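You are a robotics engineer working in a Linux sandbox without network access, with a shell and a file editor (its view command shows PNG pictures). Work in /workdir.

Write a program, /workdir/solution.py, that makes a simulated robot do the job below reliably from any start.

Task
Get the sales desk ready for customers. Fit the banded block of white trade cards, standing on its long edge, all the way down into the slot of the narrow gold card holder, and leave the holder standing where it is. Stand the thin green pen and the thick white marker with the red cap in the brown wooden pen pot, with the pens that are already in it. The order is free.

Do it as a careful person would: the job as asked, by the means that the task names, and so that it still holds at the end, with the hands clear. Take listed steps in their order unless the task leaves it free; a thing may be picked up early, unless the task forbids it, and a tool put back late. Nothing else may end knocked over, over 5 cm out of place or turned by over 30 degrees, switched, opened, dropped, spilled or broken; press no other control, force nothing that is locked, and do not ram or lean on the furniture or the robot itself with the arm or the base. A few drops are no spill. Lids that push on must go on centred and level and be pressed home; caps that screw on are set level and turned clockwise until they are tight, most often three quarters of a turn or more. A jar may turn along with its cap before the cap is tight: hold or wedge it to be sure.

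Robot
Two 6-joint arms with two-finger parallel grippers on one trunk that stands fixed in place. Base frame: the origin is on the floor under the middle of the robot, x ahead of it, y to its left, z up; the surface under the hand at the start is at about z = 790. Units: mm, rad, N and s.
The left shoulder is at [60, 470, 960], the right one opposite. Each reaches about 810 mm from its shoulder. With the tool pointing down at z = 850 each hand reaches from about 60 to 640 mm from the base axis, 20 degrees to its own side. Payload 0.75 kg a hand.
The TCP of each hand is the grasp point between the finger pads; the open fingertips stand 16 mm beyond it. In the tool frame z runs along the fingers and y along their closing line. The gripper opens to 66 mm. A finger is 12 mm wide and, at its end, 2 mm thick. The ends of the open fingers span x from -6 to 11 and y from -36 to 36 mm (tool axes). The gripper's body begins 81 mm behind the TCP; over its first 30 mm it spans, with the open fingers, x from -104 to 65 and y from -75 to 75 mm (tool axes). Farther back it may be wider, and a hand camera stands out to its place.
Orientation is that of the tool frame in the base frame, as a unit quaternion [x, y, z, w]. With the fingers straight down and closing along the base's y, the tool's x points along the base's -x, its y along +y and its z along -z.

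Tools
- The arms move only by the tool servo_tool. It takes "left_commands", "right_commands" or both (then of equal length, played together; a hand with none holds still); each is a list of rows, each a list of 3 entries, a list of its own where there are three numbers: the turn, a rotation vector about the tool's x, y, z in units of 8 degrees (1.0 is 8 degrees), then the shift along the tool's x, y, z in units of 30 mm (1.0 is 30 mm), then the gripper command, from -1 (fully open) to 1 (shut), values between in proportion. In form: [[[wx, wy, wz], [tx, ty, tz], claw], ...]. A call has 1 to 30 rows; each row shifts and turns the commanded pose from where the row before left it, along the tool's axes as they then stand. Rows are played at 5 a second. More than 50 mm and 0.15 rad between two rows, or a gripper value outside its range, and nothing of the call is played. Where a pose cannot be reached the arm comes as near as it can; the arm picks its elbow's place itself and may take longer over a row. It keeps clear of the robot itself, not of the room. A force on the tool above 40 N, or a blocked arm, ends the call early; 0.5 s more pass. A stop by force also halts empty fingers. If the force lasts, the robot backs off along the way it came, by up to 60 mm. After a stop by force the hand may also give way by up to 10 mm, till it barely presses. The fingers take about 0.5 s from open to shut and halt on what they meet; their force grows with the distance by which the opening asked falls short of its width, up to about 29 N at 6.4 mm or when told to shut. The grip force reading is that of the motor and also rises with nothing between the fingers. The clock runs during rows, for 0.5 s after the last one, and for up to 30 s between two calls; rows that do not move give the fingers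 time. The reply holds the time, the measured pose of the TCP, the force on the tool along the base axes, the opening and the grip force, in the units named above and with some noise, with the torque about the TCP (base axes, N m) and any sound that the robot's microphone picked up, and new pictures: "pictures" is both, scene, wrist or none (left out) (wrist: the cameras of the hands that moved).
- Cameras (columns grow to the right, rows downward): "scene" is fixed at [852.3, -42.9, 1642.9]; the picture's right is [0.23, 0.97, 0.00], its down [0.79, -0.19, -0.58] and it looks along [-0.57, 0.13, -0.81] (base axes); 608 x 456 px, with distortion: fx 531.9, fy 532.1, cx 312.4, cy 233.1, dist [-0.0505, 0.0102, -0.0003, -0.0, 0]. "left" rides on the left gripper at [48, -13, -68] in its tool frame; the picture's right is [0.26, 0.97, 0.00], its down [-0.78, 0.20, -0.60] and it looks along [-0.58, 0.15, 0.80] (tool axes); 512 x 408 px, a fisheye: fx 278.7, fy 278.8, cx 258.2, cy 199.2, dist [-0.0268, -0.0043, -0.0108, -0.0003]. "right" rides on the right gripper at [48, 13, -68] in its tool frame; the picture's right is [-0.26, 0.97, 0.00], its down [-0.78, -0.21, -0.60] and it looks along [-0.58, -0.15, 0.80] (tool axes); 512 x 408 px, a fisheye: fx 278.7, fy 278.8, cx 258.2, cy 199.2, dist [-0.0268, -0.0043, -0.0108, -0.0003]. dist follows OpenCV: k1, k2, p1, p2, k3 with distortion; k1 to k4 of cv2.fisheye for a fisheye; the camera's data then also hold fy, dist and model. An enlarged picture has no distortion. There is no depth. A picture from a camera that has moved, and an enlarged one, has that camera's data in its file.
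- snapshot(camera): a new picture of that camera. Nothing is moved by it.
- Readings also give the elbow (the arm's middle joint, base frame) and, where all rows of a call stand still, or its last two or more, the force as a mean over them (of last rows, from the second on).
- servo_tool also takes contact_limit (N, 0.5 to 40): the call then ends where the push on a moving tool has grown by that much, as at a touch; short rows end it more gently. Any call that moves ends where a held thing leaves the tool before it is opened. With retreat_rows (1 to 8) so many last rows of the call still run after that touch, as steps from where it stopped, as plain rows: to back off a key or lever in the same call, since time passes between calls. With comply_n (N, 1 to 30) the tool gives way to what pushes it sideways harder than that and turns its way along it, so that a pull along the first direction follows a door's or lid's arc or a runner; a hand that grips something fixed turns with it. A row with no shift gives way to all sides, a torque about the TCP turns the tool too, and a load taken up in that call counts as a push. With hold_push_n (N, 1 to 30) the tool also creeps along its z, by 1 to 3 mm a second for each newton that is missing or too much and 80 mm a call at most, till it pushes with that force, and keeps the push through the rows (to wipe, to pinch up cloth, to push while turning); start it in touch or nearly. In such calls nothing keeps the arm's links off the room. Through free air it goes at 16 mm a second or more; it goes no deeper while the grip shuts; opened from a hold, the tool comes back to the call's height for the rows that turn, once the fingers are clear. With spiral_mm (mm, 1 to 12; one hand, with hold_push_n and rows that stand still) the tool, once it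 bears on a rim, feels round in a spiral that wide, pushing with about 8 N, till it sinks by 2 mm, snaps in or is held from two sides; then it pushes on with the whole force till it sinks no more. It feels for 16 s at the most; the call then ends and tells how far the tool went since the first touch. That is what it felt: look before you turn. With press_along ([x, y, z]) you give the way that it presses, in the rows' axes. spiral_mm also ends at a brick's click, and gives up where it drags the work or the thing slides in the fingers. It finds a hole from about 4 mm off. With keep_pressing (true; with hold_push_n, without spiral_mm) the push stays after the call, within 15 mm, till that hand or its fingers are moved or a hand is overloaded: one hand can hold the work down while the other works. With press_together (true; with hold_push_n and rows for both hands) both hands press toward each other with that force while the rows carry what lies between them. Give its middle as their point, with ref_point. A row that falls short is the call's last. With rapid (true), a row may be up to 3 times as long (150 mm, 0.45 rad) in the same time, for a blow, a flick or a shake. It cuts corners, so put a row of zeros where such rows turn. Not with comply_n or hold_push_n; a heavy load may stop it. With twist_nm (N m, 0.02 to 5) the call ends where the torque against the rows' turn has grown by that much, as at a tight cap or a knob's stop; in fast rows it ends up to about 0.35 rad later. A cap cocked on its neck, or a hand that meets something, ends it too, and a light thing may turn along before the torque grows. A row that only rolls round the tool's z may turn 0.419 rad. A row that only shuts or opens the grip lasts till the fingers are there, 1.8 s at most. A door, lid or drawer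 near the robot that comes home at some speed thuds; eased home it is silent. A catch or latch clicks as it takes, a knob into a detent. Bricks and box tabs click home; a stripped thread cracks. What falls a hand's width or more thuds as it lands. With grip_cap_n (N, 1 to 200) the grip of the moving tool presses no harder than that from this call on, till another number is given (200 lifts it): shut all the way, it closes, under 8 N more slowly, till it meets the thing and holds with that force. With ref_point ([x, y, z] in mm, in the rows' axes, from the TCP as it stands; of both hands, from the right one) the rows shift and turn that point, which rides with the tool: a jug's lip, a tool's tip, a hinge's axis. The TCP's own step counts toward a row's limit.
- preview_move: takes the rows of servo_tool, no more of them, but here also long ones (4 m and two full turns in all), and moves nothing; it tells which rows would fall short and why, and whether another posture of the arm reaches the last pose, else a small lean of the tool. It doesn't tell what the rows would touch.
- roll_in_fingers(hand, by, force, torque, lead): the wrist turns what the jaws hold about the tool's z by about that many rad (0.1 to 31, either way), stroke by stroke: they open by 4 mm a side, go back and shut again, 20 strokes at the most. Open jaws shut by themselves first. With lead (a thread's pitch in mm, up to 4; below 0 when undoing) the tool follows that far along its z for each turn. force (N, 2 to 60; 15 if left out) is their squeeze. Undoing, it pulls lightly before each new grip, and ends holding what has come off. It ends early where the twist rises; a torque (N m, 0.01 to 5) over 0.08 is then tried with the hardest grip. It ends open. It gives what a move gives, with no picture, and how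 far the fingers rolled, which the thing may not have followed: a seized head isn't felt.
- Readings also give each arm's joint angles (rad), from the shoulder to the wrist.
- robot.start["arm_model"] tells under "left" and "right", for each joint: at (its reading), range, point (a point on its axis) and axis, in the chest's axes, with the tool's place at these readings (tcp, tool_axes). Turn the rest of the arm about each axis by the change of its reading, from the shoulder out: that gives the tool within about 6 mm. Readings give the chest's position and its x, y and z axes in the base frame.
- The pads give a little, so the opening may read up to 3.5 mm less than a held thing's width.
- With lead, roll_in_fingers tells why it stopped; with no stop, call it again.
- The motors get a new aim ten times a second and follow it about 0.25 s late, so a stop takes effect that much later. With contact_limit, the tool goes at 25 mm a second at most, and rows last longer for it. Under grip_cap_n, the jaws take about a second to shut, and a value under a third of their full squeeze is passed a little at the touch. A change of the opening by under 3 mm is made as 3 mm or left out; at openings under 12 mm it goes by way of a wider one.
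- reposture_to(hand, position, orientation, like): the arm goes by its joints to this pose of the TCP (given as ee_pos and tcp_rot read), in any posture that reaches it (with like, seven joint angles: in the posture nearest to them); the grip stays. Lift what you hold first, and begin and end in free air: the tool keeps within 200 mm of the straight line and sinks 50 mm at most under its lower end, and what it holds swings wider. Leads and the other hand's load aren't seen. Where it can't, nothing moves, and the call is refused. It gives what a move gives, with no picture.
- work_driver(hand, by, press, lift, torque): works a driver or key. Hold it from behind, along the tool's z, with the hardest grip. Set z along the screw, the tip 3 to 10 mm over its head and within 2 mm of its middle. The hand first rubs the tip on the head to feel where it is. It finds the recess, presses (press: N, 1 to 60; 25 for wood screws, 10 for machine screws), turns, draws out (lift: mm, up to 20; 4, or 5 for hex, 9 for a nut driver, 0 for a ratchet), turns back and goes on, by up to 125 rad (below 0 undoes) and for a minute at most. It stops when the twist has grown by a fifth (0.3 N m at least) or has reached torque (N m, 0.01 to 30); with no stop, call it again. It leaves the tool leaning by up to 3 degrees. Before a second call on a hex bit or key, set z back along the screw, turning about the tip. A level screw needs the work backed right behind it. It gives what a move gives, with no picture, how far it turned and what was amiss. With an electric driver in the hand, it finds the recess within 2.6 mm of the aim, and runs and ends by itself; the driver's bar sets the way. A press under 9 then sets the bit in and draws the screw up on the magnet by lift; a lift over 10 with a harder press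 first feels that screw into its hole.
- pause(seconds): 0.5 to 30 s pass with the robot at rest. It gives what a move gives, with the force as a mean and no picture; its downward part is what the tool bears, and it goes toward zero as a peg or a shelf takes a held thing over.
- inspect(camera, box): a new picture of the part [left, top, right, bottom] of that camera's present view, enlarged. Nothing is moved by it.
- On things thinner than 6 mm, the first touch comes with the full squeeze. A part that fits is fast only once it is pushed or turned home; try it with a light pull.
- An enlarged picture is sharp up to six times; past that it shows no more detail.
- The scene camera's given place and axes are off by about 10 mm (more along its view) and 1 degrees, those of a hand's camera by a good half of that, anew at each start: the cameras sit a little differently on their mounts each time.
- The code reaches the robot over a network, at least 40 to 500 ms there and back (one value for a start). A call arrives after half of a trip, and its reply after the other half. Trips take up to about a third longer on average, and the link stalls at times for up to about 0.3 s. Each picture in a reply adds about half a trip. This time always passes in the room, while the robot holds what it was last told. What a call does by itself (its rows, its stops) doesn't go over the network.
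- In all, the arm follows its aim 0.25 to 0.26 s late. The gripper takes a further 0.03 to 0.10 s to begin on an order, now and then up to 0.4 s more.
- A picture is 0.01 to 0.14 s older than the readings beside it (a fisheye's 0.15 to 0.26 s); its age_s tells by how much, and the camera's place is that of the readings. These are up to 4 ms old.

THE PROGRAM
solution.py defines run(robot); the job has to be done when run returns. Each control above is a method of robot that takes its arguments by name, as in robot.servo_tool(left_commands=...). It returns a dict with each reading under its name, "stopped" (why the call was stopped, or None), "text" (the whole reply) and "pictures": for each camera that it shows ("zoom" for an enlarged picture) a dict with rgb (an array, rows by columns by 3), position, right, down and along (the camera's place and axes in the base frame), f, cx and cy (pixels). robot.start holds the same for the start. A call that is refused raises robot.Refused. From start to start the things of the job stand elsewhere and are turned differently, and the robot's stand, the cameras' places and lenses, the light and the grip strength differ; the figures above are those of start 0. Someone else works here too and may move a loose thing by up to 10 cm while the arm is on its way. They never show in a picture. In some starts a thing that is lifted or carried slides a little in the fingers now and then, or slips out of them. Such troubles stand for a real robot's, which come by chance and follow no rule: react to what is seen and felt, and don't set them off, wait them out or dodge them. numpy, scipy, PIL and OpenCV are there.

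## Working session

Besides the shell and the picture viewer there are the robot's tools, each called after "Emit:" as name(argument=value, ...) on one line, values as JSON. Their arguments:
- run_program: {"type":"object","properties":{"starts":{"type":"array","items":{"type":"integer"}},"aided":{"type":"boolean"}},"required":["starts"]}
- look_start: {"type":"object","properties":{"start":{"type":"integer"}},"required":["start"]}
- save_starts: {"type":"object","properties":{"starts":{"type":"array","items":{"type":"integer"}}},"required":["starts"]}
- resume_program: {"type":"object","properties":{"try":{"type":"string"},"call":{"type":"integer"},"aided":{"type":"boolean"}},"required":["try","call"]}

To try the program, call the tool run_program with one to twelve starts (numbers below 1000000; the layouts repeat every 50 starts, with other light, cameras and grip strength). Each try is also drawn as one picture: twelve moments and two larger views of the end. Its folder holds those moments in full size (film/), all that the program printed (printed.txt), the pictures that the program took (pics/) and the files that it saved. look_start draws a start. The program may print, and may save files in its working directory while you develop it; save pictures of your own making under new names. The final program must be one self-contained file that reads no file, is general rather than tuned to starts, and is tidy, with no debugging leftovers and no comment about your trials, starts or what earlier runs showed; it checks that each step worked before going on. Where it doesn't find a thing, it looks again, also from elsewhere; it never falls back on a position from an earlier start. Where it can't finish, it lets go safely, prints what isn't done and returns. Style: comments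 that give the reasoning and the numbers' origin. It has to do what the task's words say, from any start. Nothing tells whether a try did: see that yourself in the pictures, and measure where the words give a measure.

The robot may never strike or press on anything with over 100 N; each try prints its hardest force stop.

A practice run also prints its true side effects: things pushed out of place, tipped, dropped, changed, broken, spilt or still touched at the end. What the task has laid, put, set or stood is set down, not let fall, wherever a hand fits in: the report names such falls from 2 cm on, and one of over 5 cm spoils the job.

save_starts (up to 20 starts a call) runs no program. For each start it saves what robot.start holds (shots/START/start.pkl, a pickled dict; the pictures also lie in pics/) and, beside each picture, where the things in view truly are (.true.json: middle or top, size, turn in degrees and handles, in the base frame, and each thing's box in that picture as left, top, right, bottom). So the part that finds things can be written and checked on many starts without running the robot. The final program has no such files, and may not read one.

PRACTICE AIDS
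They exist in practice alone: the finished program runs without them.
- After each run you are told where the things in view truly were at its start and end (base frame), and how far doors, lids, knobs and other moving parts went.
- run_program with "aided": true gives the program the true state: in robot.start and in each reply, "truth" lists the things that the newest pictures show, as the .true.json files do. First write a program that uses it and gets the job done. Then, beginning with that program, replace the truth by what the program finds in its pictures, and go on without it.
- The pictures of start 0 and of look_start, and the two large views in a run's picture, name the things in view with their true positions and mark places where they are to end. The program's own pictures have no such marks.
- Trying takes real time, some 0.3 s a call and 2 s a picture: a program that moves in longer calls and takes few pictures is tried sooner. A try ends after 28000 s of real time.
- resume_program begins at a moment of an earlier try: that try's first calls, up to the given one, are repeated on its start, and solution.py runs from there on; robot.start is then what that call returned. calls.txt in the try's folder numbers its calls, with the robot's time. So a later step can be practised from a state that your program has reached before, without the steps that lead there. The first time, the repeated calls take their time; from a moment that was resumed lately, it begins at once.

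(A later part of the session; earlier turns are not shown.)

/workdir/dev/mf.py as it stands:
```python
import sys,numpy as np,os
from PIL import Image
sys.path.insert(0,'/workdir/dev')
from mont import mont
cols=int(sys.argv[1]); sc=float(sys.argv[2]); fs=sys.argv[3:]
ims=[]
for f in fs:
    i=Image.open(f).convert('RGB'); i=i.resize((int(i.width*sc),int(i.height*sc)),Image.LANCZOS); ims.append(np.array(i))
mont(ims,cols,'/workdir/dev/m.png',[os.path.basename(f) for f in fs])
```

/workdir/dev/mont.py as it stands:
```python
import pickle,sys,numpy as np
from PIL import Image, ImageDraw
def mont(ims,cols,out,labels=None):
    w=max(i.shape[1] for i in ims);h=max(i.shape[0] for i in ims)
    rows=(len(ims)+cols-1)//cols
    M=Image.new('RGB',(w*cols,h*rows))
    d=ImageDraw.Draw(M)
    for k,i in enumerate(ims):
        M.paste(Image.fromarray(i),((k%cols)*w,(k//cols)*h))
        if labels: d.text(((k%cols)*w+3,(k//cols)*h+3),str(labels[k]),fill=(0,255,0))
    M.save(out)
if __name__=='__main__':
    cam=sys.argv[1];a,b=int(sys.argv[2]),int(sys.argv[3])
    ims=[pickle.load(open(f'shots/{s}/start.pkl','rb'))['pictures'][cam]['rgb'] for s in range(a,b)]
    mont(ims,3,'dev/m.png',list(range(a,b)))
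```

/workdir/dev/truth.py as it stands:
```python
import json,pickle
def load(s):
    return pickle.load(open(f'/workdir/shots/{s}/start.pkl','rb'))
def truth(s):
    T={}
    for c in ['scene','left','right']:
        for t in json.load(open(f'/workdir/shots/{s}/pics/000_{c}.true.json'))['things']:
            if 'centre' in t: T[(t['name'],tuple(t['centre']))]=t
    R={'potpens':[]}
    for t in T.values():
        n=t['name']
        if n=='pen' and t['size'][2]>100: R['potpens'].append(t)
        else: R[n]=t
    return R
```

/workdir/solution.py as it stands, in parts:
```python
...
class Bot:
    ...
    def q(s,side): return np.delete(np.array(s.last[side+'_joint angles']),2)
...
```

```bash
cd /workdir; mkdir -p src
cat > src/10_geometry.py <<'E'
"""Get the sales desk ready: cards into their holder, pen and marker into the pen pot.

The things are found by colour templates and then measured by fitting their edges. All measurements
go into one least-squares survey, which also yields the errors of the joint readings and of the camera
mounts, so that hands and things are known in one frame to a millimetre or two. Each thing is then
picked, measured again in the fingers, set down and checked. What one grasp can't bring to its place is
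first put down where a better grasp, of either hand, can take it.

Units are mm and rad. A pose is a 4 x 4 matrix, in the base frame unless its name says otherwise.
"""
import itertools

import cv2
import numpy as np
from scipy.spatial import ConvexHull

DEG = np.pi / 180
DESK = 790.0  # height of the desk top, from the robot's description
SIDES = ("left", "right")


# ---------------------------------------------------------------------------------------------------
# Poses
# ---------------------------------------------------------------------------------------------------

def shift(x=0.0, y=0.0, z=0.0):
    pose = np.eye(4)
    pose[:3, 3] = x, y, z
    return pose


def turn(axis, angle):
    """The pose that turns about the x, y or z axis."""
    i, j = {"x": (1, 2), "y": (2, 0), "z": (0, 1)}[axis]
    pose = np.eye(4)
    pose[i, i] = pose[j, j] = np.cos(angle)
    pose[j, i] = np.sin(angle)
    pose[i, j] = -pose[j, i]
    return pose


def twist(vector):
    """The pose made of a rotation vector and a shift."""
    pose = shift(*vector[3:])
    pose[:3, :3] = cv2.Rodrigues(np.asarray(vector[:3], float))[0]
    return pose


def untwist(pose):
    return np.r_[cv2.Rodrigues(np.ascontiguousarray(pose[:3, :3]))[0].ravel(), pose[:3, 3]]


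def inverse(pose):
    result = np.eye(4)
    result[:3, :3] = pose[:3, :3].T
    result[:3, 3] = -pose[:3, 3] @ pose[:3, :3]
    return result


def apply(pose, points):
    return np.asarray(points) @ pose[:3, :3].T + pose[:3, 3]


def planar(x, y, yaw):
    return shift(x, y) @ turn("z", yaw)


def apart(a, b):
    """Distance and angle between two poses."""
    step = untwist(inverse(a) @ b)
    return np.linalg.norm(step[3:]), np.linalg.norm(step[:3])


def between(a, b, share):
    return a @ twist(untwist(inverse(a) @ b) * share)


def unit(vectors):
    return vectors / (np.linalg.norm(vectors, axis=-1, keepdims=True) + 1e-12)


def wrap(angle):
    return (angle + np.pi) % (2 * np.pi) - np.pi


def from_quaternion(quaternion, position):
    v, w = np.array(quaternion[:3], float), quaternion[3]
    return twist(np.r_[unit(v) * 2 * np.arctan2(np.linalg.norm(v), w), position])


def to_quaternion(pose):
    vector = untwist(pose)[:3]
    half = np.linalg.norm(vector) / 2
    return [*(unit(vector) * np.sin(half)).tolist(), float(np.cos(half))]


def grid(*axes):
    return np.stack(np.meshgrid(*axes, indexing="ij"), -1).reshape(-1, len(axes))


def around(half_width, step):
    count = int(half_width / step + 1e-9)
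    return np.arange(-count, count + 1) * step


class Chain:
    """Kinematics of one arm: base turn, shoulder, elbow, then a roll-pitch-roll wrist."""

    REAL = [0, 1, 3, 4, 5, 6]  # the third of the seven readings is a joint that doesn't move

    def __init__(self, side, start):
        model = start["arm_model"][side]
        points = np.array(model["point"])
        self.sign = np.sign(model["axis"][0][2])  # the arms are mirror images
        self.shoulder = points[1] + start["chest position"]
        upper = points[3] - points[1]
        self.upper = np.linalg.norm(upper)
        self.bend = np.arctan2(np.hypot(*upper[:2]), upper[2]) - model["at"][1]
        self.fore = np.linalg.norm(points[5] - points[3])
        self.hand = np.linalg.norm(model["tcp"] - points[5])
        self.low, self.high = np.array(model["range"])[self.REAL].T

    def frames(self, q):
        """Poses of the six joints and of the tool."""
        base = shift(*self.shoulder) @ turn("z", self.sign * q[0])
        shoulder = base @ turn("y", q[1] + self.bend)
        elbow = shoulder @ shift(z=self.upper) @ turn("y", q[2] - self.bend)
        fore = elbow @ turn("z", self.sign * q[3])
        wrist = fore @ shift(z=self.fore) @ turn("y", q[4])
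        roll = wrist @ turn("z", self.sign * q[5])
        return base, shoulder, elbow, fore, wrist, roll, roll @ shift(z=self.hand)

    def tool(self, q):
        return self.frames(q)[-1]

    def solve(self, pose, spare=8.0, margin=0.06):
        """The postures (elbow up) for a tool pose that keep a reserve of reach and of joint range."""
        wrist = pose[:3, 3] - pose[:3, 2] * self.hand - self.shoulder
        reach = np.linalg.norm(wrist)
        if not 150 < reach < self.upper + self.fore - spare:
            return []
        heading = np.arctan2(wrist[1], wrist[0])
        slope = np.arctan2(np.hypot(*wrist[:2]), wrist[2])
        excess = self.upper ** 2 - self.fore ** 2
        upper = slope - np.arccos((reach ** 2 + excess) / (2 * self.upper * reach))
        fore = slope + np.arccos((reach ** 2 - excess) / (2 * self.fore * reach))
        m = inverse(turn("z", heading) @ turn("y", fore)) @ pose
        postures = [np.array([self.sign * heading, upper - self.bend, fore - upper + self.bend,
                              self.sign * np.arctan2(flip * m[1, 2], flip * m[0, 2]),
                              flip * np.arccos(np.clip(m[2, 2], -1, 1)),
                              self.sign * np.arctan2(flip * m[2, 1], -flip * m[2, 0])]) for flip in (1, -1)]
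        return [q for q in postures if (q > self.low + margin).all() and (q < self.high - margin).all()]

    def loads(self, q):
        """Rough gravity torque (N m) on each joint, from three lumps of under a kilogram each."""
        frames = self.frames(q)
        lumps = [(1, 0.8, apply(frames[1], [0, 0, 0.7 * self.upper])),
                 (2, 0.9, apply(frames[2], [0, 0, 0.5 * self.fore])),
                 (5, 0.9, apply(frames[5], [-15, 0, 0.45 * self.hand]))]
        torques = np.zeros(6)
        for joint, frame in enumerate(frames[:6]):
            axis = frame[:3, 1] if joint in (1, 2, 4) else frame[:3, 2] * self.sign
            for last, mass, point in lumps:
                if joint <= last:
                    lever = point - frame[:3, 3]
                    torques[joint] += 9.81e-3 * mass * (axis[1] * lever[0] - axis[0] * lever[1])
        return torques


E
cat > src/20_shapes.py <<'E'
# ---------------------------------------------------------------------------------------------------
# Shapes. The sizes were measured on enlarged pictures of the things.
# ---------------------------------------------------------------------------------------------------

PAINTS = ("gold", "band", "white", "red", "green", "blue", "brown", "dark", "any", "desk")
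PAINT = {name: index for index, name in enumerate(PAINTS)}
MISS = PAINT["desk"]  # a ray that misses a shape is expected to see the desk


def box(x, y, z):
    return grid(x, y, z).astype(float)


def rod(axis, start, end, radius, end_radius=None, sides=12):
    """Corners of a cylinder or cone along the x or z axis."""
    angles = (np.arange(sides) + 0.5) * 2 * np.pi / sides
    ring = np.c_[np.cos(angles), np.sin(angles)] * 2 / (1 + np.cos(np.pi / sides))
    ends = ((start, radius), (end, end_radius or radius))
    corners = np.vstack([np.c_[ring * r, np.full(sides, at)] for at, r in ends])
    return corners if axis == "z" else corners[:, [2, 0, 1]]


def finger(side, gap, length):
    """Corners of the last `length` mm of a finger, which tapers to a 10 x 1.4 mm tip 16 mm past the TCP."""
    corners = [(x, side * (gap / 2 + y), 16 - d) for d in (0, length)
               for x in (-2 - 0.32 * d, 8 + 0.21 * d) for y in (0.3 + 0.076 * d, 1.7 + 0.4 * d)]
    return np.array(corners)


class Shape:
    """A union of painted convex parts that can be ray-cast, with sample points on its edges."""

    def __init__(self, parts, key, halo, spacing=3.0, symmetry=2 * np.pi):
        self.key, self.symmetry = PAINT[key], symmetry
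        self.paints = np.array([PAINT[paint] for _, paint in parts])
        self.corners = np.vstack([corners for corners, _ in parts])
        self.low, self.high = self.corners.min(0), self.corners.max(0)
        self.middle = (self.low + self.high) / 2
        self.radius = np.linalg.norm(self.corners - self.middle, axis=1).max()
        self.planes, edges = [], []
        for corners, _ in parts:
            hull = ConvexHull(corners)
            self.planes.append(np.unique(hull.equations.round(5), axis=0))
            edges += self._edge_samples(hull, spacing)
        self.edge_points, self.edge_ways, self.edge_faces = (np.array(column) for column in zip(*edges))

        # Template rays aim at points spread through each part and a halo around it.
        random = np.random.default_rng(0)
        spans = [(corners.min(0) - halo, corners.max(0) + halo) for corners, _ in parts]
        shares = np.array([np.prod(np.sort(high - low)[1:]) ** 0.7 for low, high in spans])
        counts = (shares / shares.sum() * 520).astype(int)
        self.targets = np.vstack([random.uniform(*span, (count, 3)) for span, count in zip(spans, counts)])
        self.target_paints = np.repeat(self.paints, counts)
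        self.templates = {}

    @staticmethod
    def _edge_samples(hull, spacing):
        samples = []
        for face, neighbours in enumerate(hull.neighbors):
            for corner, other in enumerate(neighbours):
                normals = hull.equations[[face, other], :3]
                if face < other and normals[0] @ normals[1] < 0.999:
                    a, b = hull.points[np.delete(hull.simplices[face], corner)]
                    count = max(1, int(np.linalg.norm(b - a) / spacing))
                    samples += [(a + (b - a) * (k + 0.5) / count, unit(b - a), normals) for k in range(count)]
        return samples

    def cast(self, eye, points):
        """Rays from `eye` through `points`: depth of the first hit (1 = at the point), its paint and normal."""
        ways = points - eye
        depth, paint = np.full(len(ways), np.inf), np.full(len(ways), MISS)
        normal = np.zeros_like(ways)
        for planes, part_paint in zip(self.planes, self.paints):
            closing = ways @ planes[:, :3].T
            closing[closing == 0] = 1e-12
            crossing = -(planes[:, :3] @ eye + planes[:, 3]) / closing
            entries = np.where(closing < 0, crossing, -np.inf)
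            entry = entries.max(1)
            hit = (entry > 0) & (entry < np.where(closing > 0, crossing, np.inf).min(1)) & (entry < depth)
            depth[hit], paint[hit] = entry[hit], part_paint
            normal[hit] = planes[entries[hit].argmax(1), :3]
        return depth, paint, normal

    def template(self, eye):
        """Points, colour-map layers and weights that score how well a picture shows the shape from `eye`."""
        distance = np.linalg.norm(eye - self.middle)
        key = (*np.round((eye - self.middle) / distance * 9).astype(int), round(np.log(distance) * 5))
        if key not in self.templates:
            depth, paint, _ = self.cast(eye, self.targets)
            hit = paint != MISS
            points = eye + (self.targets - eye) * np.where(hit, depth, 1)[:, None]
            counts = np.bincount(paint, minlength=len(PAINTS))
            counts[[MISS, PAINT["any"]]] = 0
            # Each paint counts by the root of its area, so that a narrow band or cap still has a say.
            weights = np.where(counts > 0, np.maximum(counts, 4) ** -0.5, 0)[paint]
            weights /= max(weights.sum(), 1e-9)
            weights[~hit] = 1 / max((~hit).sum(), 1)
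            self.templates[key] = points, np.where(hit, paint, self.target_paints + len(PAINTS)), weights
        return self.templates[key]

    def edges(self, eye):
        """Edge samples that show from `eye`: points, directions, sideways steps, paints on either side."""
        sight = self.edge_points - eye
        facing = np.einsum("nkj,nj->nk", self.edge_faces, sight)
        sharp = (self.edge_faces[:, 0] * self.edge_faces[:, 1]).sum(1) < 0.6
        keep = (facing.prod(1) < 0) | (sharp & (facing.min(1) < 0))
        points, ways, sight = self.edge_points[keep], self.edge_ways[keep], sight[keep]
        distance = np.linalg.norm(sight, axis=1)
        across = unit(np.cross(ways, sight))
        (depth_a, paint_a, normal_a), (depth_b, paint_b, normal_b) = (
            self.cast(eye, points + across * step) for step in (-0.4, 0.4))
        uncovered = (self.cast(eye, points)[0] - 1) * distance > -0.2
        step = abs(np.minimum(depth_a, 9) - np.minimum(depth_b, 9)) * distance > 5
        real = (paint_a != paint_b) | step | ((normal_a * normal_b).sum(1) < 0.6)
        keep = uncovered & real & (np.minimum(paint_a, paint_b) < PAINT["any"])
        return points[keep], ways[keep], across[keep], np.c_[paint_a, paint_b][keep]


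# The holder is an open box with a taller plate on its +y wall. Origin: the middle of its underside.
HOLDER_FLOOR, HOLDER_RIM, HOLDER_TOP = 6.0, 30.0, 54.5
HOLDER_PARTS = [box((-52.5, 52.5), (-20, -17.8), (0, HOLDER_RIM)), box((-52.5, 52.5), (17.8, 20), (0, HOLDER_RIM)),
                box((-52.5, -50.3), (-20, 20), (0, HOLDER_RIM)), box((50.3, 52.5), (-20, 20), (0, HOLDER_RIM)),
                box((-52, 52), (17.4, 20), (HOLDER_RIM, HOLDER_TOP)), box((-52.5, 52.5), (-20, 20), (0, HOLDER_FLOOR))]
# The pot's origin is the middle of its underside, too.
POT_FLOOR, POT_RIM, POT_INSIDE, POT_OUTSIDE = 6.0, 115.0, 39.5, 48.0
# The cards and the two pens have their origin in their middle and their length along x.
SHAPES = {
    "holder": Shape([(part, "gold") for part in HOLDER_PARTS], "gold", 6),
    "pot": Shape([(rod("z", 0, POT_RIM, 44.5, sides=24), "brown"), (rod("z", 0, 10, 47.5, sides=24), "brown"),
                  (rod("z", POT_RIM - 1, POT_RIM + 0.05, POT_INSIDE, sides=24), "any")], "brown", 7, 5, symmetry=0),
    "cards": Shape([(box((-45, 45), (-10, 10), (-27, 27)), "white"),
                    (box((-45.3, 45.3), (-10.3, 10.3), (-15.5, -7.5)), "band")], "white", 6),
    "pen": Shape([(rod("x", -71, -62, 1.8), "any"), (rod("x", -62, -59, 3.5, 5), "green"),
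                  (rod("x", -59, 19.5, 5), "green"), (rod("x", 19.5, 53, 4.7), "dark"),
                  (rod("x", 53, 71, 3.7, 0.5), "any")], "green", 5),
    "marker": Shape([(rod("x", -67.5, -59, 8.5), "red"), (rod("x", -59, 19.5, 8.5), "white"),
                     (rod("x", 19.5, 22, 8.7), "any"), (rod("x", 22, 63, 9), "red"),
                     (rod("x", 63, 67.5, 9, 7), "red")], "red", 6),
    # The monitor's origin is under its middle; its screen faces -x.
    "monitor": Shape([(box((-14, 14), (-275, 275), (70, 410)), "dark"),
                      (box((-80, 80), (-110, 110), (0, 14)), "dark")], "dark", 25, 20),
}
FINGERS = Shape([(finger(side, 66, 30), "dark") for side in (-1, 1)], "dark", 4, 1.0)


E
cat > src/30_vision.py <<'E'
# ---------------------------------------------------------------------------------------------------
# Pictures
# ---------------------------------------------------------------------------------------------------

def ramp(value, zero, one):
    return np.clip((value - zero) / (one - zero), 0, 1)


def sample(image, pixels):
    pixels = pixels.astype(np.float32)
    return cv2.remap(image, pixels[..., 0], pixels[..., 1], cv2.INTER_LINEAR, borderMode=cv2.BORDER_REPLICATE)


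class View:
    """One picture with its lens, and with the arm's readings if a hand's camera took it."""

    def __init__(self, source, picture, joints=None, reading=None):
        self.source, self.lens, self.joints, self.reading = source, picture, joints, reading
        self.rgb = picture["rgb"].astype(np.float32)
        self.size = np.array(self.rgb.shape[1::-1])
        self.colours = self.layers = self.contrast = None

    def pixels(self, points):
        """Project points given in the camera's frame, by OpenCV's lens models."""
        lens, model = self.lens, self.lens.get("model")
        x, y, z = np.moveaxis(points, -1, 0)
        if model == "fisheye":
            radius = np.hypot(x, y) + 1e-9
            angle = np.minimum(np.arctan2(radius, z), 1.45)
            scale = angle * np.polyval([*lens["dist"][::-1], 1], angle ** 2) / radius
        else:
            scale = 1 / np.maximum(z, 1e-3)
            if model == "radial":
                square = np.minimum((x * x + y * y) * scale ** 2, 1.5)
                scale = scale * np.polyval([lens["dist"][4], lens["dist"][1], lens["dist"][0], 1], square)
        return np.stack([lens["f"] * x * scale + lens["cx"], lens.get("fy", lens["f"]) * y * scale + lens["cy"]], -1)

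    def shows(self, pixels, border=0):
        return ((pixels >= border) & (pixels <= self.size - 1 - border)).all(-1)

    def desk_colour(self, camera, known):
        """The desk's colour in this picture. With `known` from this camera, only similar pixels count."""
        spots = grid(np.arange(300, 700, 5), np.arange(-450, 350, 5), [DESK])
        pixels = self.pixels(apply(inverse(camera), spots))
        pixels = pixels[self.shows(pixels)].astype(int)
        values = self.rgb[pixels[:, 1], pixels[:, 0]]
        values = values[(values.min(1) > 80) & (values.min(1) > 0.72 * values.max(1))]
        if known is not None:
            ratio = np.log(values / known)
            values = values[(abs(ratio[:, 0] - ratio[:, 1]) < 0.04) & (abs(ratio[:, 1] - ratio[:, 2]) < 0.05)]
        if len(values) >= 30:
            return np.median(values, axis=0)
        return known if known is not None else np.array([175.0, 190.0, 185.0])  # pale grey-green glass

    def classify(self, desk):
        """Rate each pixel for each paint. Colours are taken relative to the desk, which cancels the light."""
        logs = np.log((cv2.GaussianBlur(self.rgb, (0, 0), 0.7) + 10) / (desk + 10).astype(np.float32))
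        light, warm, yellow = logs.max(2), logs[..., 0] - logs[..., 1], logs[..., 1] - logs[..., 2]
        bright, grey = ramp(light, -0.65, -0.45), ramp(abs(yellow), 0.16, 0.10)
        # White paper is 7 to 10 % redder than the greenish desk, less so where the picture burns out.
        redder = np.clip(np.log((min(desk[1] * 1.25, 255) + 10) / (min(desk[0] * 1.25, 255) + 10)), 0.04, 0.09)
        paper = ramp(warm, 0.3 * redder, 0.7 * redder)
        ochre = ramp(warm, 0.0, 0.08) * ramp(warm, 1.15, 0.95)
        maps = {
            "gold": ochre * ramp(yellow, 0.25, 0.5) * ramp(light, -1.7, -1.3),
            "band": ochre * ramp(warm, 0.1, 0.2) * ramp(yellow, 0.1, 0.3) * ramp(light, -1.3, -0.9),
            "white": bright * ramp(yellow, 0.16, 0.10) * paper * ramp(warm, 0.28, 0.2),
            "red": ramp(warm, 0.45, 0.8) * ramp(yellow / np.maximum(warm, 0.1), 0.5, 0.3) * ramp(light, -1.6, -1.2),
            "green": ramp(warm, -0.12, -0.3) * ramp(yellow, 0.05, 0.2),
            "blue": ramp(yellow, -0.15, -0.35) * ramp(warm, 0.05, -0.1),
            "brown": ramp(warm, 0.14, 0.28) * ramp(yellow, -0.05, 0.05) * ramp(light, -0.3, -0.55)
            * ramp(yellow, 1.0, 0.75),
            "dark": ramp(light, -0.75, -1.1) * ramp(abs(warm - 0.05), 0.4, 0.25) * ramp(abs(yellow), 0.4, 0.25),
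            "any": np.zeros_like(light),
            "desk": bright * grey * (1 - paper) * ramp(warm, -0.14, -0.08),
        }
        self.colours = np.stack([maps[name] for name in PAINTS]).astype(np.float32)
        # Inside a template the right paint counts for it and bare desk against it. Anything else may be
        # in front of the thing and counts little. In the halo, the thing's paint counts against it.
        inside = np.maximum(self.colours, 0)
        inside[PAINT["white"]] = np.maximum(maps["white"], 0.7 * maps["blue"])  # the cards' print is blue
        inside = inside - (1 - inside) * (0.15 + 0.85 * maps["desk"])
        self.layers = np.pad(np.concatenate([inside, -self.colours]), ((0, 0), (1, 1), (1, 1)))
        red, green, blue = np.moveaxis(self.rgb * (180 / desk).astype(np.float32), 2, 0)
        self.contrast = np.dstack([(red + green + blue) / 3, 2 * (red - green), green - blue])

    def match(self, shape, plane, rest, spots, yaw):
        """Template scores (1 = perfect) of a shape at `spots` of a plane, whose pose in the camera is given."""
        pose = plane @ planar(*spots.mean(0), yaw) @ rest
        points, layers, weights = shape.template(inverse(pose)[:3, 3])
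        moves = (spots - spots.mean(0)) @ plane[:3, :2].T
        pixels = self.pixels(apply(pose, points).astype(np.float32) + moves[:, None].astype(np.float32))
        pixels = np.clip(pixels + 1.5, 0, self.size + 1).astype(int)
        return self.layers[layers, pixels[..., 1], pixels[..., 0]] @ weights

    def search(self, shape, plane, rest, spots, yaws, step, count=3):
        """The best few distinct (score, x, y, yaw) of a shape on a plane, polished to about a millimetre."""
        distance = np.linalg.norm(apply(plane, [*spots.mean(0), 0]))
        tiles = np.floor(spots / max(15, 0.09 * distance))
        found = []
        for tile in np.unique(tiles, axis=0):
            group = spots[(tiles == tile).all(1)]
            for yaw in yaws:
                scores = self.match(shape, plane, rest, group, yaw)
                found.append((scores.max(), *group[scores.argmax()], yaw))
        seeds = []
        for seed in sorted(found, reverse=True)[:150]:
            if len(seeds) < count and all(np.hypot(seed[1] - s[1], seed[2] - s[2]) > 25
                                          or abs(wrap(seed[3] - s[3])) > 40 * DEG for s in seeds):
                seeds.append(seed)
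        polished = []
        for best in seeds:
            for scale in (1, 0.6, 0.35, 0.2):
                group = grid(around(2, 1), around(2, 1)) * step * scale * 0.6 + best[1:3]
                tries = []
                for yaw in best[3] + (around(2, 1) * 4 * DEG * scale if len(yaws) > 1 else np.zeros(1)):
                    scores = self.match(shape, plane, rest, group, yaw)
                    tries.append((scores.max(), *group[scores.argmax()], yaw))
                best = max(tries)
            polished.append(best)
        return sorted(polished, reverse=True)

    def likely(self, shape, plane, rest, spots):
        """Those spots near which the picture has some of the shape's main colour."""
        middles = apply(plane, np.c_[spots, np.zeros(len(spots))] + apply(rest, shape.middle) * [0, 0, 1])
        pixels = self.pixels(middles)
        away = cv2.distanceTransform(1 - cv2.erode((self.colours[shape.key] > 0.6).astype(np.uint8),
                                                   np.ones((2, 2), np.uint8)), cv2.DIST_L2, 3)
        near = np.clip(pixels, 0, self.size - 1)
        gap = away[near[:, 1].astype(int), near[:, 0].astype(int)] + np.linalg.norm(pixels - near, axis=1)
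        return spots[gap * np.linalg.norm(middles, axis=1) / self.lens["f"] < 0.42 * shape.radius]

    def find_edges(self, shape, pose, window, hidden):
        """Look for each model edge within `window` mm: by paint while that is wide, by contrast at the end."""
        points, ways, across, paints = shape.edges(inverse(pose)[:3, 3])
        seen = apply(pose, points)
        pixels = self.pixels(seen)
        keep = self.shows(pixels, 4) & (seen[:, 2] > 30)
        if hidden is not None:
            keep &= ~hidden(seen)
        if keep.sum() < 12:
            return None
        points, ways, across, paints, seen, pixels = (a[keep] for a in (points, ways, across, paints, seen, pixels))
        along = unit(self.pixels(apply(pose, points + 0.2 * ways)) - pixels)
        sideways = self.pixels(apply(pose, points + 0.2 * across)) - pixels
        normal = along[:, ::-1] * [1, -1]
        scale = (sideways * normal).sum(1) / 0.2  # pixels per mm
        normal, scale = normal * np.sign(scale)[:, None], np.maximum(abs(scale), 0.05)
        pitch = np.maximum(window * scale, 2.0) / 12
        offsets = np.arange(-12, 13) * pitch[:, None]
        line = pixels[:, None] + offsets[..., None] * normal[:, None]

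        def paint_at(side, distance):
            spots = line + (2 * side - 1) * distance[:, None, None] * normal[:, None]
            values = np.zeros(offsets.shape, np.float32)
            for paint in np.unique(paints):
                rows = paints == paint
                layer = sample(self.colours[paint], spots)
                values += layer * (rows[:, side].astype(np.float32) - (rows[:, 1 - side] & ~rows[:, side]))[:, None]
            return values

        near = np.maximum(1.5 * pitch, 1.5)
        before, after = paint_at(0, near), paint_at(1, near)
        own = np.where(paints == MISS, 0, 1)
        backed = np.maximum(before * own[:, :1], after * own[:, 1:])
        if window > 1.3:
            strength = (before + after) * (backed > 0.3) * (paints[:, :1] != paints[:, 1:])
            enough = 0.5
        else:
            steps = sum(sample(self.contrast, line + (k * along + normal)[:, None])
                        - sample(self.contrast, line + (k * along - normal)[:, None]) for k in (-2, -1, 0, 1, 2))
            strength = np.linalg.norm(steps, axis=2) / 5 * (backed.max(1, keepdims=True) > 0.3)
            enough = 6
        best = (strength * np.exp(-0.5 * (np.arange(-12, 13) / 12) ** 2)).argmax(1)
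        rows = np.arange(len(best))
        top = strength[rows, best]
        # The edge lies in the middle of the hill around the best response.
        hill = np.maximum(strength - 0.7 * top[:, None], 0) * (abs(np.arange(25) - best[:, None]) <= 4)
        offset = (hill * offsets).sum(1) / (hill.sum(1) + 1e-9)
        good = (top > enough) & (best > 0) & (best < 24)
        # Samples with no trace of the thing or of the desk lie behind something; they aren't held against it.
        open_ = np.maximum(backed.max(1), sample(self.colours[MISS], line).min(1)) > 0.3
        return (points[good], (pixels + offset[:, None] * normal)[good], normal[good], scale[good]), open_.sum()

    def fit(self, shape, pose, spread, hidden=None, first=5.0):
        """Fit a shape's pose in the camera to its edges, from a guess that is good to `spread` (six sigmas).

        Returns the pose, its information matrix, the share of edge samples that agree and their number.
        """
        guess, prior = pose, np.diag(np.asarray(spread, float) ** -2)
        windows = [w for w in (14, 10, 7, 5, 3.5, 2.5, 1.7) if w <= first] + [1.2, 1.0, 0.9]
        for window in windows:
            result = self.find_edges(shape, pose, window, hidden)
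            if result is None or len(result[0][0]) < 10:
                if window > 1.3 and result is not None:
                    continue
                return None
            (points, pixels, normals, scale), expected = result
            sigma = np.maximum(0.25 * window, 0.5 / scale)
            for _ in range(3):
                seen = apply(pose, points)
                at = self.pixels(seen)
                misses = ((at - pixels) * normals).sum(1) / scale
                slopes = np.stack([((self.pixels(seen + 0.05 * pose[:3, k]) - at) * normals).sum(1)
                                   for k in range(3)], 1) / (0.05 * scale[:, None])
                jacobian = np.c_[np.cross(points, slopes), slopes]
                # Neighbouring samples err alike: all of them together count as about 40 measurements.
                weights = min(1, 40 / len(points)) / (sigma ** 2 + misses ** 2)
                information = jacobian.T @ (jacobian * weights[:, None])
                pull = jacobian.T @ (weights * misses) + prior @ untwist(inverse(guess) @ pose)
                pose = pose @ twist(-np.linalg.solve(information + prior, pull))
        agreeing = (abs(misses) < np.maximum(0.5, 1.0 / scale)).sum()
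        return pose, information, agreeing / max(expected, len(points)), agreeing


E
cat > dev/build.sh <<'E'
#!/bin/bash
cd /workdir
cat src/[0-9]*.py > dev/sol.py
if [ "$1" = dev ]; then cat dev/sol.py src/dev_tail.py ${2:+src/$2} > solution.py; elif [ "$1" = final ]; then cp dev/sol.py solution.py; fi
python3 -m py_compile dev/sol.py
E
chmod +x dev/build.sh; dev/build.sh
cat > dev/t8.py <<'E'
import sys,time;sys.path.insert(0,'/workdir/dev')
from sol import *
from truth import *
np.set_printoptions(precision=1,suppress=True,linewidth=200)
NAMES={'holder':'card holder','pot':'pen pot','cards':'banded trade cards','pen':'pen','marker':'marker pen','monitor':'monitor'}
REST={'holder':0,'pot':0,'cards':27,'pen':5,'marker':9,'monitor':0}
def campose(c):
    T=shift(*c['position']);T[:3,:3]=np.array([c['right'],c['down'],c['along']]).T;return T
for s in range(int(sys.argv[1]),int(sys.argv[2])):
    c=load(s)['pictures']['scene'];T=truth(s);v=View('scene',c);C=campose(c);v.classify(v.desk_colour(C,None));plane=inverse(C)@shift(z=DESK)
    out=[];t0=time.time()
    for n,sh in SHAPES.items():
        rest=shift(z=REST[n]);step=5 if n!='monitor' else 15
        spots=grid(np.arange(250,750,step),np.arange(-500,400,step)).astype(float) if n!='monitor' else grid(np.arange(600,900,step),np.arange(-400,0,step)).astype(float)
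        spots=v.likely(sh,plane,rest,spots)
        yaws=np.arange(0,2*np.pi if n!='cards' else np.pi,10*DEG) if n not in('pot','monitor') else [0.]
        F=v.search(sh,plane,rest,spots,yaws,step) if len(spots) else []
        t=T.get(NAMES[n])
        if not F: out.append(n+' none');continue
        b=F[0];far=[f[0] for f in F if np.hypot(f[1]-b[1],f[2]-b[2])>50]
        e=f"{b[1]-t['centre'][0]:.0f},{b[2]-t['centre'][1]:.0f},{(np.degrees(wrap(b[3]-t['yaw']*DEG))+(90 if n=='cards' else 180))%(180 if n=='cards' else 360)-(90 if n=='cards' else 180) if len(yaws)>1 else 0:.0f}" if t else f'?{b[1]:.0f},{b[2]:.0f}'
        out.append(f"{n[:3]} {b[0]:.2f}/{far[0] if far else 0:.2f} {e}".ljust(25))
    print(str(s).ljust(2),*out,f'{time.time()-t0:.0f}s',flush=True)
E
export OMP_NUM_THREADS=1; (timeout 550 python3 dev/t8.py 0 15 > dev/o1 2>&1 & timeout 550 python3 dev/t8.py 15 30 > dev/o2 2>&1; wait); cat dev/o1 dev/o2
```

```text
0  hol 0.76/0.00 -9,-2,-1    pot 0.78/0.49 -2,-5,0     car 0.62/0.56 -13,-5,-4   pen 0.73/0.26 -7,-6,-1    mar 0.81/0.33 -12,-6,-0   mon 0.10/0.00 -16,34,0    4s
1  hol 0.89/0.00 6,-13,-1    pot 0.30/0.06 5,-12,0     car 0.36/0.36 -152,-111,-31 pen 0.48/0.00 5,-13,-1    mar 0.65/0.41 6,-17,-1    mon 0.57/0.00 ?718,-163   3s
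2  hol 0.92/0.50 -13,38,1    pot 0.91/0.18 -9,49,0     car 0.75/0.42 -16,33,-0   pen 0.75/-0.10 -17,40,1   mar 0.88/-0.06 -16,25,-1  mon 0.71/0.64 ?767,-175   4s
3  hol 0.94/0.00 -5,20,-1    pot 0.76/0.20 -4,26,0     car 0.62/0.34 -9,18,0     pen 0.35/0.10 -8,23,-1    mar 0.87/0.00 -7,14,-1    mon 0.27/0.22 ?793,-44    4s
4  hol 0.94/0.47 -9,-13,1    pot 0.69/0.03 -11,-17,0   car 0.70/0.49 -7,-15,-1   pen 0.46/0.00 -12,-16,0   mar 0.85/0.45 -8,-12,-1   mon 0.28/0.27 39,153,0    3s
5  hol 0.89/0.00 10,14,-2    pot 0.36/0.07 1,3,0       car 0.54/0.48 3,13,0      pen 0.53/0.00 5,9,-1      mar 0.77/0.23 6,15,0      mon 0.54/0.42 ?779,-242   3s
6  hol 0.91/0.32 5,1,-1      pot 0.73/0.00 7,1,0       car 0.43/0.39 333,-518,-34 pen 0.62/0.21 6,6,-1      mar 0.79/0.21 -1,3,-1     mon 0.38/0.26 -2,7,0      3s
7  hol 0.92/0.00 -13,-18,1   pot 0.76/-0.09 -21,-20,0  car 0.71/0.54 -13,-14,1   pen 0.06/0.00 29,-23,-4   mar 0.83/0.27 -14,-9,1    mon 0.54/0.00 1,46,0      4s
8  hol 0.91/0.00 13,13,-2    pot 0.50/-0.01 8,9,0      car 0.64/0.51 14,15,1     pen 0.54/0.00 14,12,-0    mar 0.55/0.49 19,18,-0    mon 0.38/0.00 10,19,0     3s
9  hol 0.88/0.00 -6,-21,3    pot 0.83/0.45 -8,-23,0    car 0.47/0.45 -2,-20,3    pen 0.43/0.22 -7,-28,3    mar 0.87/0.00 3,-14,0     mon 0.31/0.24 ?765,-163   4s
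10 hol 0.89/0.53 20,18,5     pot 0.90/0.00 21,40,0     car 0.57/0.49 350,-169,-29 pen 0.63/0.06 19,23,0     mar 0.83/0.15 22,16,0     mon 0.21/0.00 47,130,0    4s
11 hol 0.88/0.49 4,-21,2     pot 0.78/0.42 -1,-13,0    car 0.67/0.47 1,-26,1     pen 0.63/0.00 0,-20,1     mar 0.81/0.46 7,-30,1     mon 0.31/0.30 16,-32,0    3s
12 hol 0.88/0.46 4,13,-2     pot 0.79/0.18 4,-0,0      car 0.68/0.46 7,13,0      pen 0.43/0.26 12,5,-3     mar 0.70/0.42 5,27,0      mon 0.32/0.26 -3,23,0     5s
13 hol 0.87/0.00 -16,-18,-0  pot 0.83/0.54 ?642,221    car 0.59/0.39 -17,-15,1   pen 0.67/0.09 -18,-23,1   mar 0.89/0.18 -17,-11,0   mon 0.37/0.33 ?749,-179   4s
14 hol 0.86/0.53 -8,38,1     pot 0.89/0.58 ?607,354    car 0.73/0.29 -5,34,2     pen 0.37/0.30 264,-499,-173 mar 0.87/0.00 -1,26,1     mon 0.63/0.00 ?729,-114   3s
15 hol 0.92/0.55 -15,2,4     pot 0.83/0.00 -16,3,0     car 0.66/0.30 -15,2,-1    pen 0.71/0.00 -15,2,1     mar 0.86/0.27 -13,-2,-1   mon 0.64/0.56 -4,16,0     4s
16 hol 0.92/0.00 -26,8,0     pot 0.48/0.10 -24,7,0     car 0.62/0.22 -28,8,1     pen 0.78/0.25 -24,7,-1    mar 0.77/0.17 -32,9,-2    mon 0.53/0.48 -29,2,0     3s
17 hol 0.87/0.31 7,-15,-0    pot 0.75/0.30 ?620,226    car 0.39/0.38 -250,460,59 pen 0.62/0.00 11,-19,-0   mar 0.82/0.28 5,-9,-1     mon 0.31/0.28 ?750,-105   4s
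18 hol 0.85/0.19 -15,-2,-0   pot 0.56/0.19 -14,-4,0    car 0.57/0.42 -22,-9,1    pen 0.49/-0.02 -16,-2,0   mar 0.77/0.15 -19,1,-1    mon 0.61/0.40 ?767,-196   3s
19 hol 0.96/0.00 16,-19,1    pot 0.82/0.28 16,-13,0    car 0.75/0.53 14,-28,0    pen 0.80/0.00 16,-14,1    mar 0.83/0.31 21,-34,-0   mon 0.34/0.25 30,-30,0    4s
20 hol 0.71/0.34 22,8,-1     pot 0.70/0.22 21,1,0      car 0.45/0.43 -252,-361,48 pen 0.63/0.10 23,4,-2     mar 0.81/0.37 22,0,-2     mon 0.30/0.28 24,10,0     3s
21 hol 0.87/0.00 36,24,1     pot 0.79/0.22 40,37,0     car 0.49/0.43 -281,193,-86 pen 0.60/0.00 31,22,-0    mar 0.77/0.00 34,17,1     mon 0.31/0.25 ?820,-133   3s
22 hol 0.79/0.00 11,7,1      pot 0.47/-0.05 11,6,0     car 0.50/0.42 11,7,-2     pen 0.58/0.04 11,7,-1     mar 0.80/0.44 10,7,-0     mon 0.54/0.26 ?740,-188   3s
23 hol 0.88/0.55 20,12,5     pot 0.80/0.13 22,19,0     car 0.59/0.35 21,14,-3    pen 0.37/0.32 336,-282,-89 mar 0.79/0.35 21,15,-1    mon 0.83/0.00 14,18,0     3s
24 hol 0.86/0.50 17,-24,-1   pot 0.62/0.25 16,-16,0    car 0.65/0.46 16,-35,1    pen 0.47/0.33 18,-21,0    mar 0.79/0.15 17,-37,-0   mon 0.40/0.39 38,-114,0   4s
25 hol 0.86/0.40 -19,5,0     pot 0.68/0.20 -19,4,0     car 0.54/0.30 -21,3,-0    pen 0.68/0.36 -16,5,1     mar 0.65/0.18 -18,6,-1    mon 0.61/0.52 -12,6,0     3s
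26 hol 0.74/0.58 -30,10,5    pot 0.85/0.45 -28,11,0    car 0.48/0.47 81,-356,-81 pen 0.63/0.41 -28,5,2     mar 0.69/0.54 -21,4,-0    mon 0.42/0.32 ?757,-147   4s
27 hol 0.91/0.35 5,-9,2      pot 0.53/0.16 3,-10,0     car 0.65/0.37 7,-10,1     pen 0.66/0.00 4,-10,-1    mar 0.85/0.00 7,-10,1     mon 0.57/0.36 5,-10,0     3s
28 hol 0.87/0.54 29,6,4      pot 0.91/0.47 39,10,0     car 0.53/0.42 29,-1,0     pen 0.43/0.00 32,10,-2    mar 0.87/0.42 24,-1,-0    mon 0.28/0.27 25,53,0     5s
29 hol 0.75/0.07 16,-2,1     pot 0.48/-0.03 9,-2,0     car 0.41/0.39 -56,-295,-25 pen 0.61/0.23 16,-2,-0    mar 0.80/0.27 13,7,0      mon 0.52/0.28 ?735,-233   3s
```

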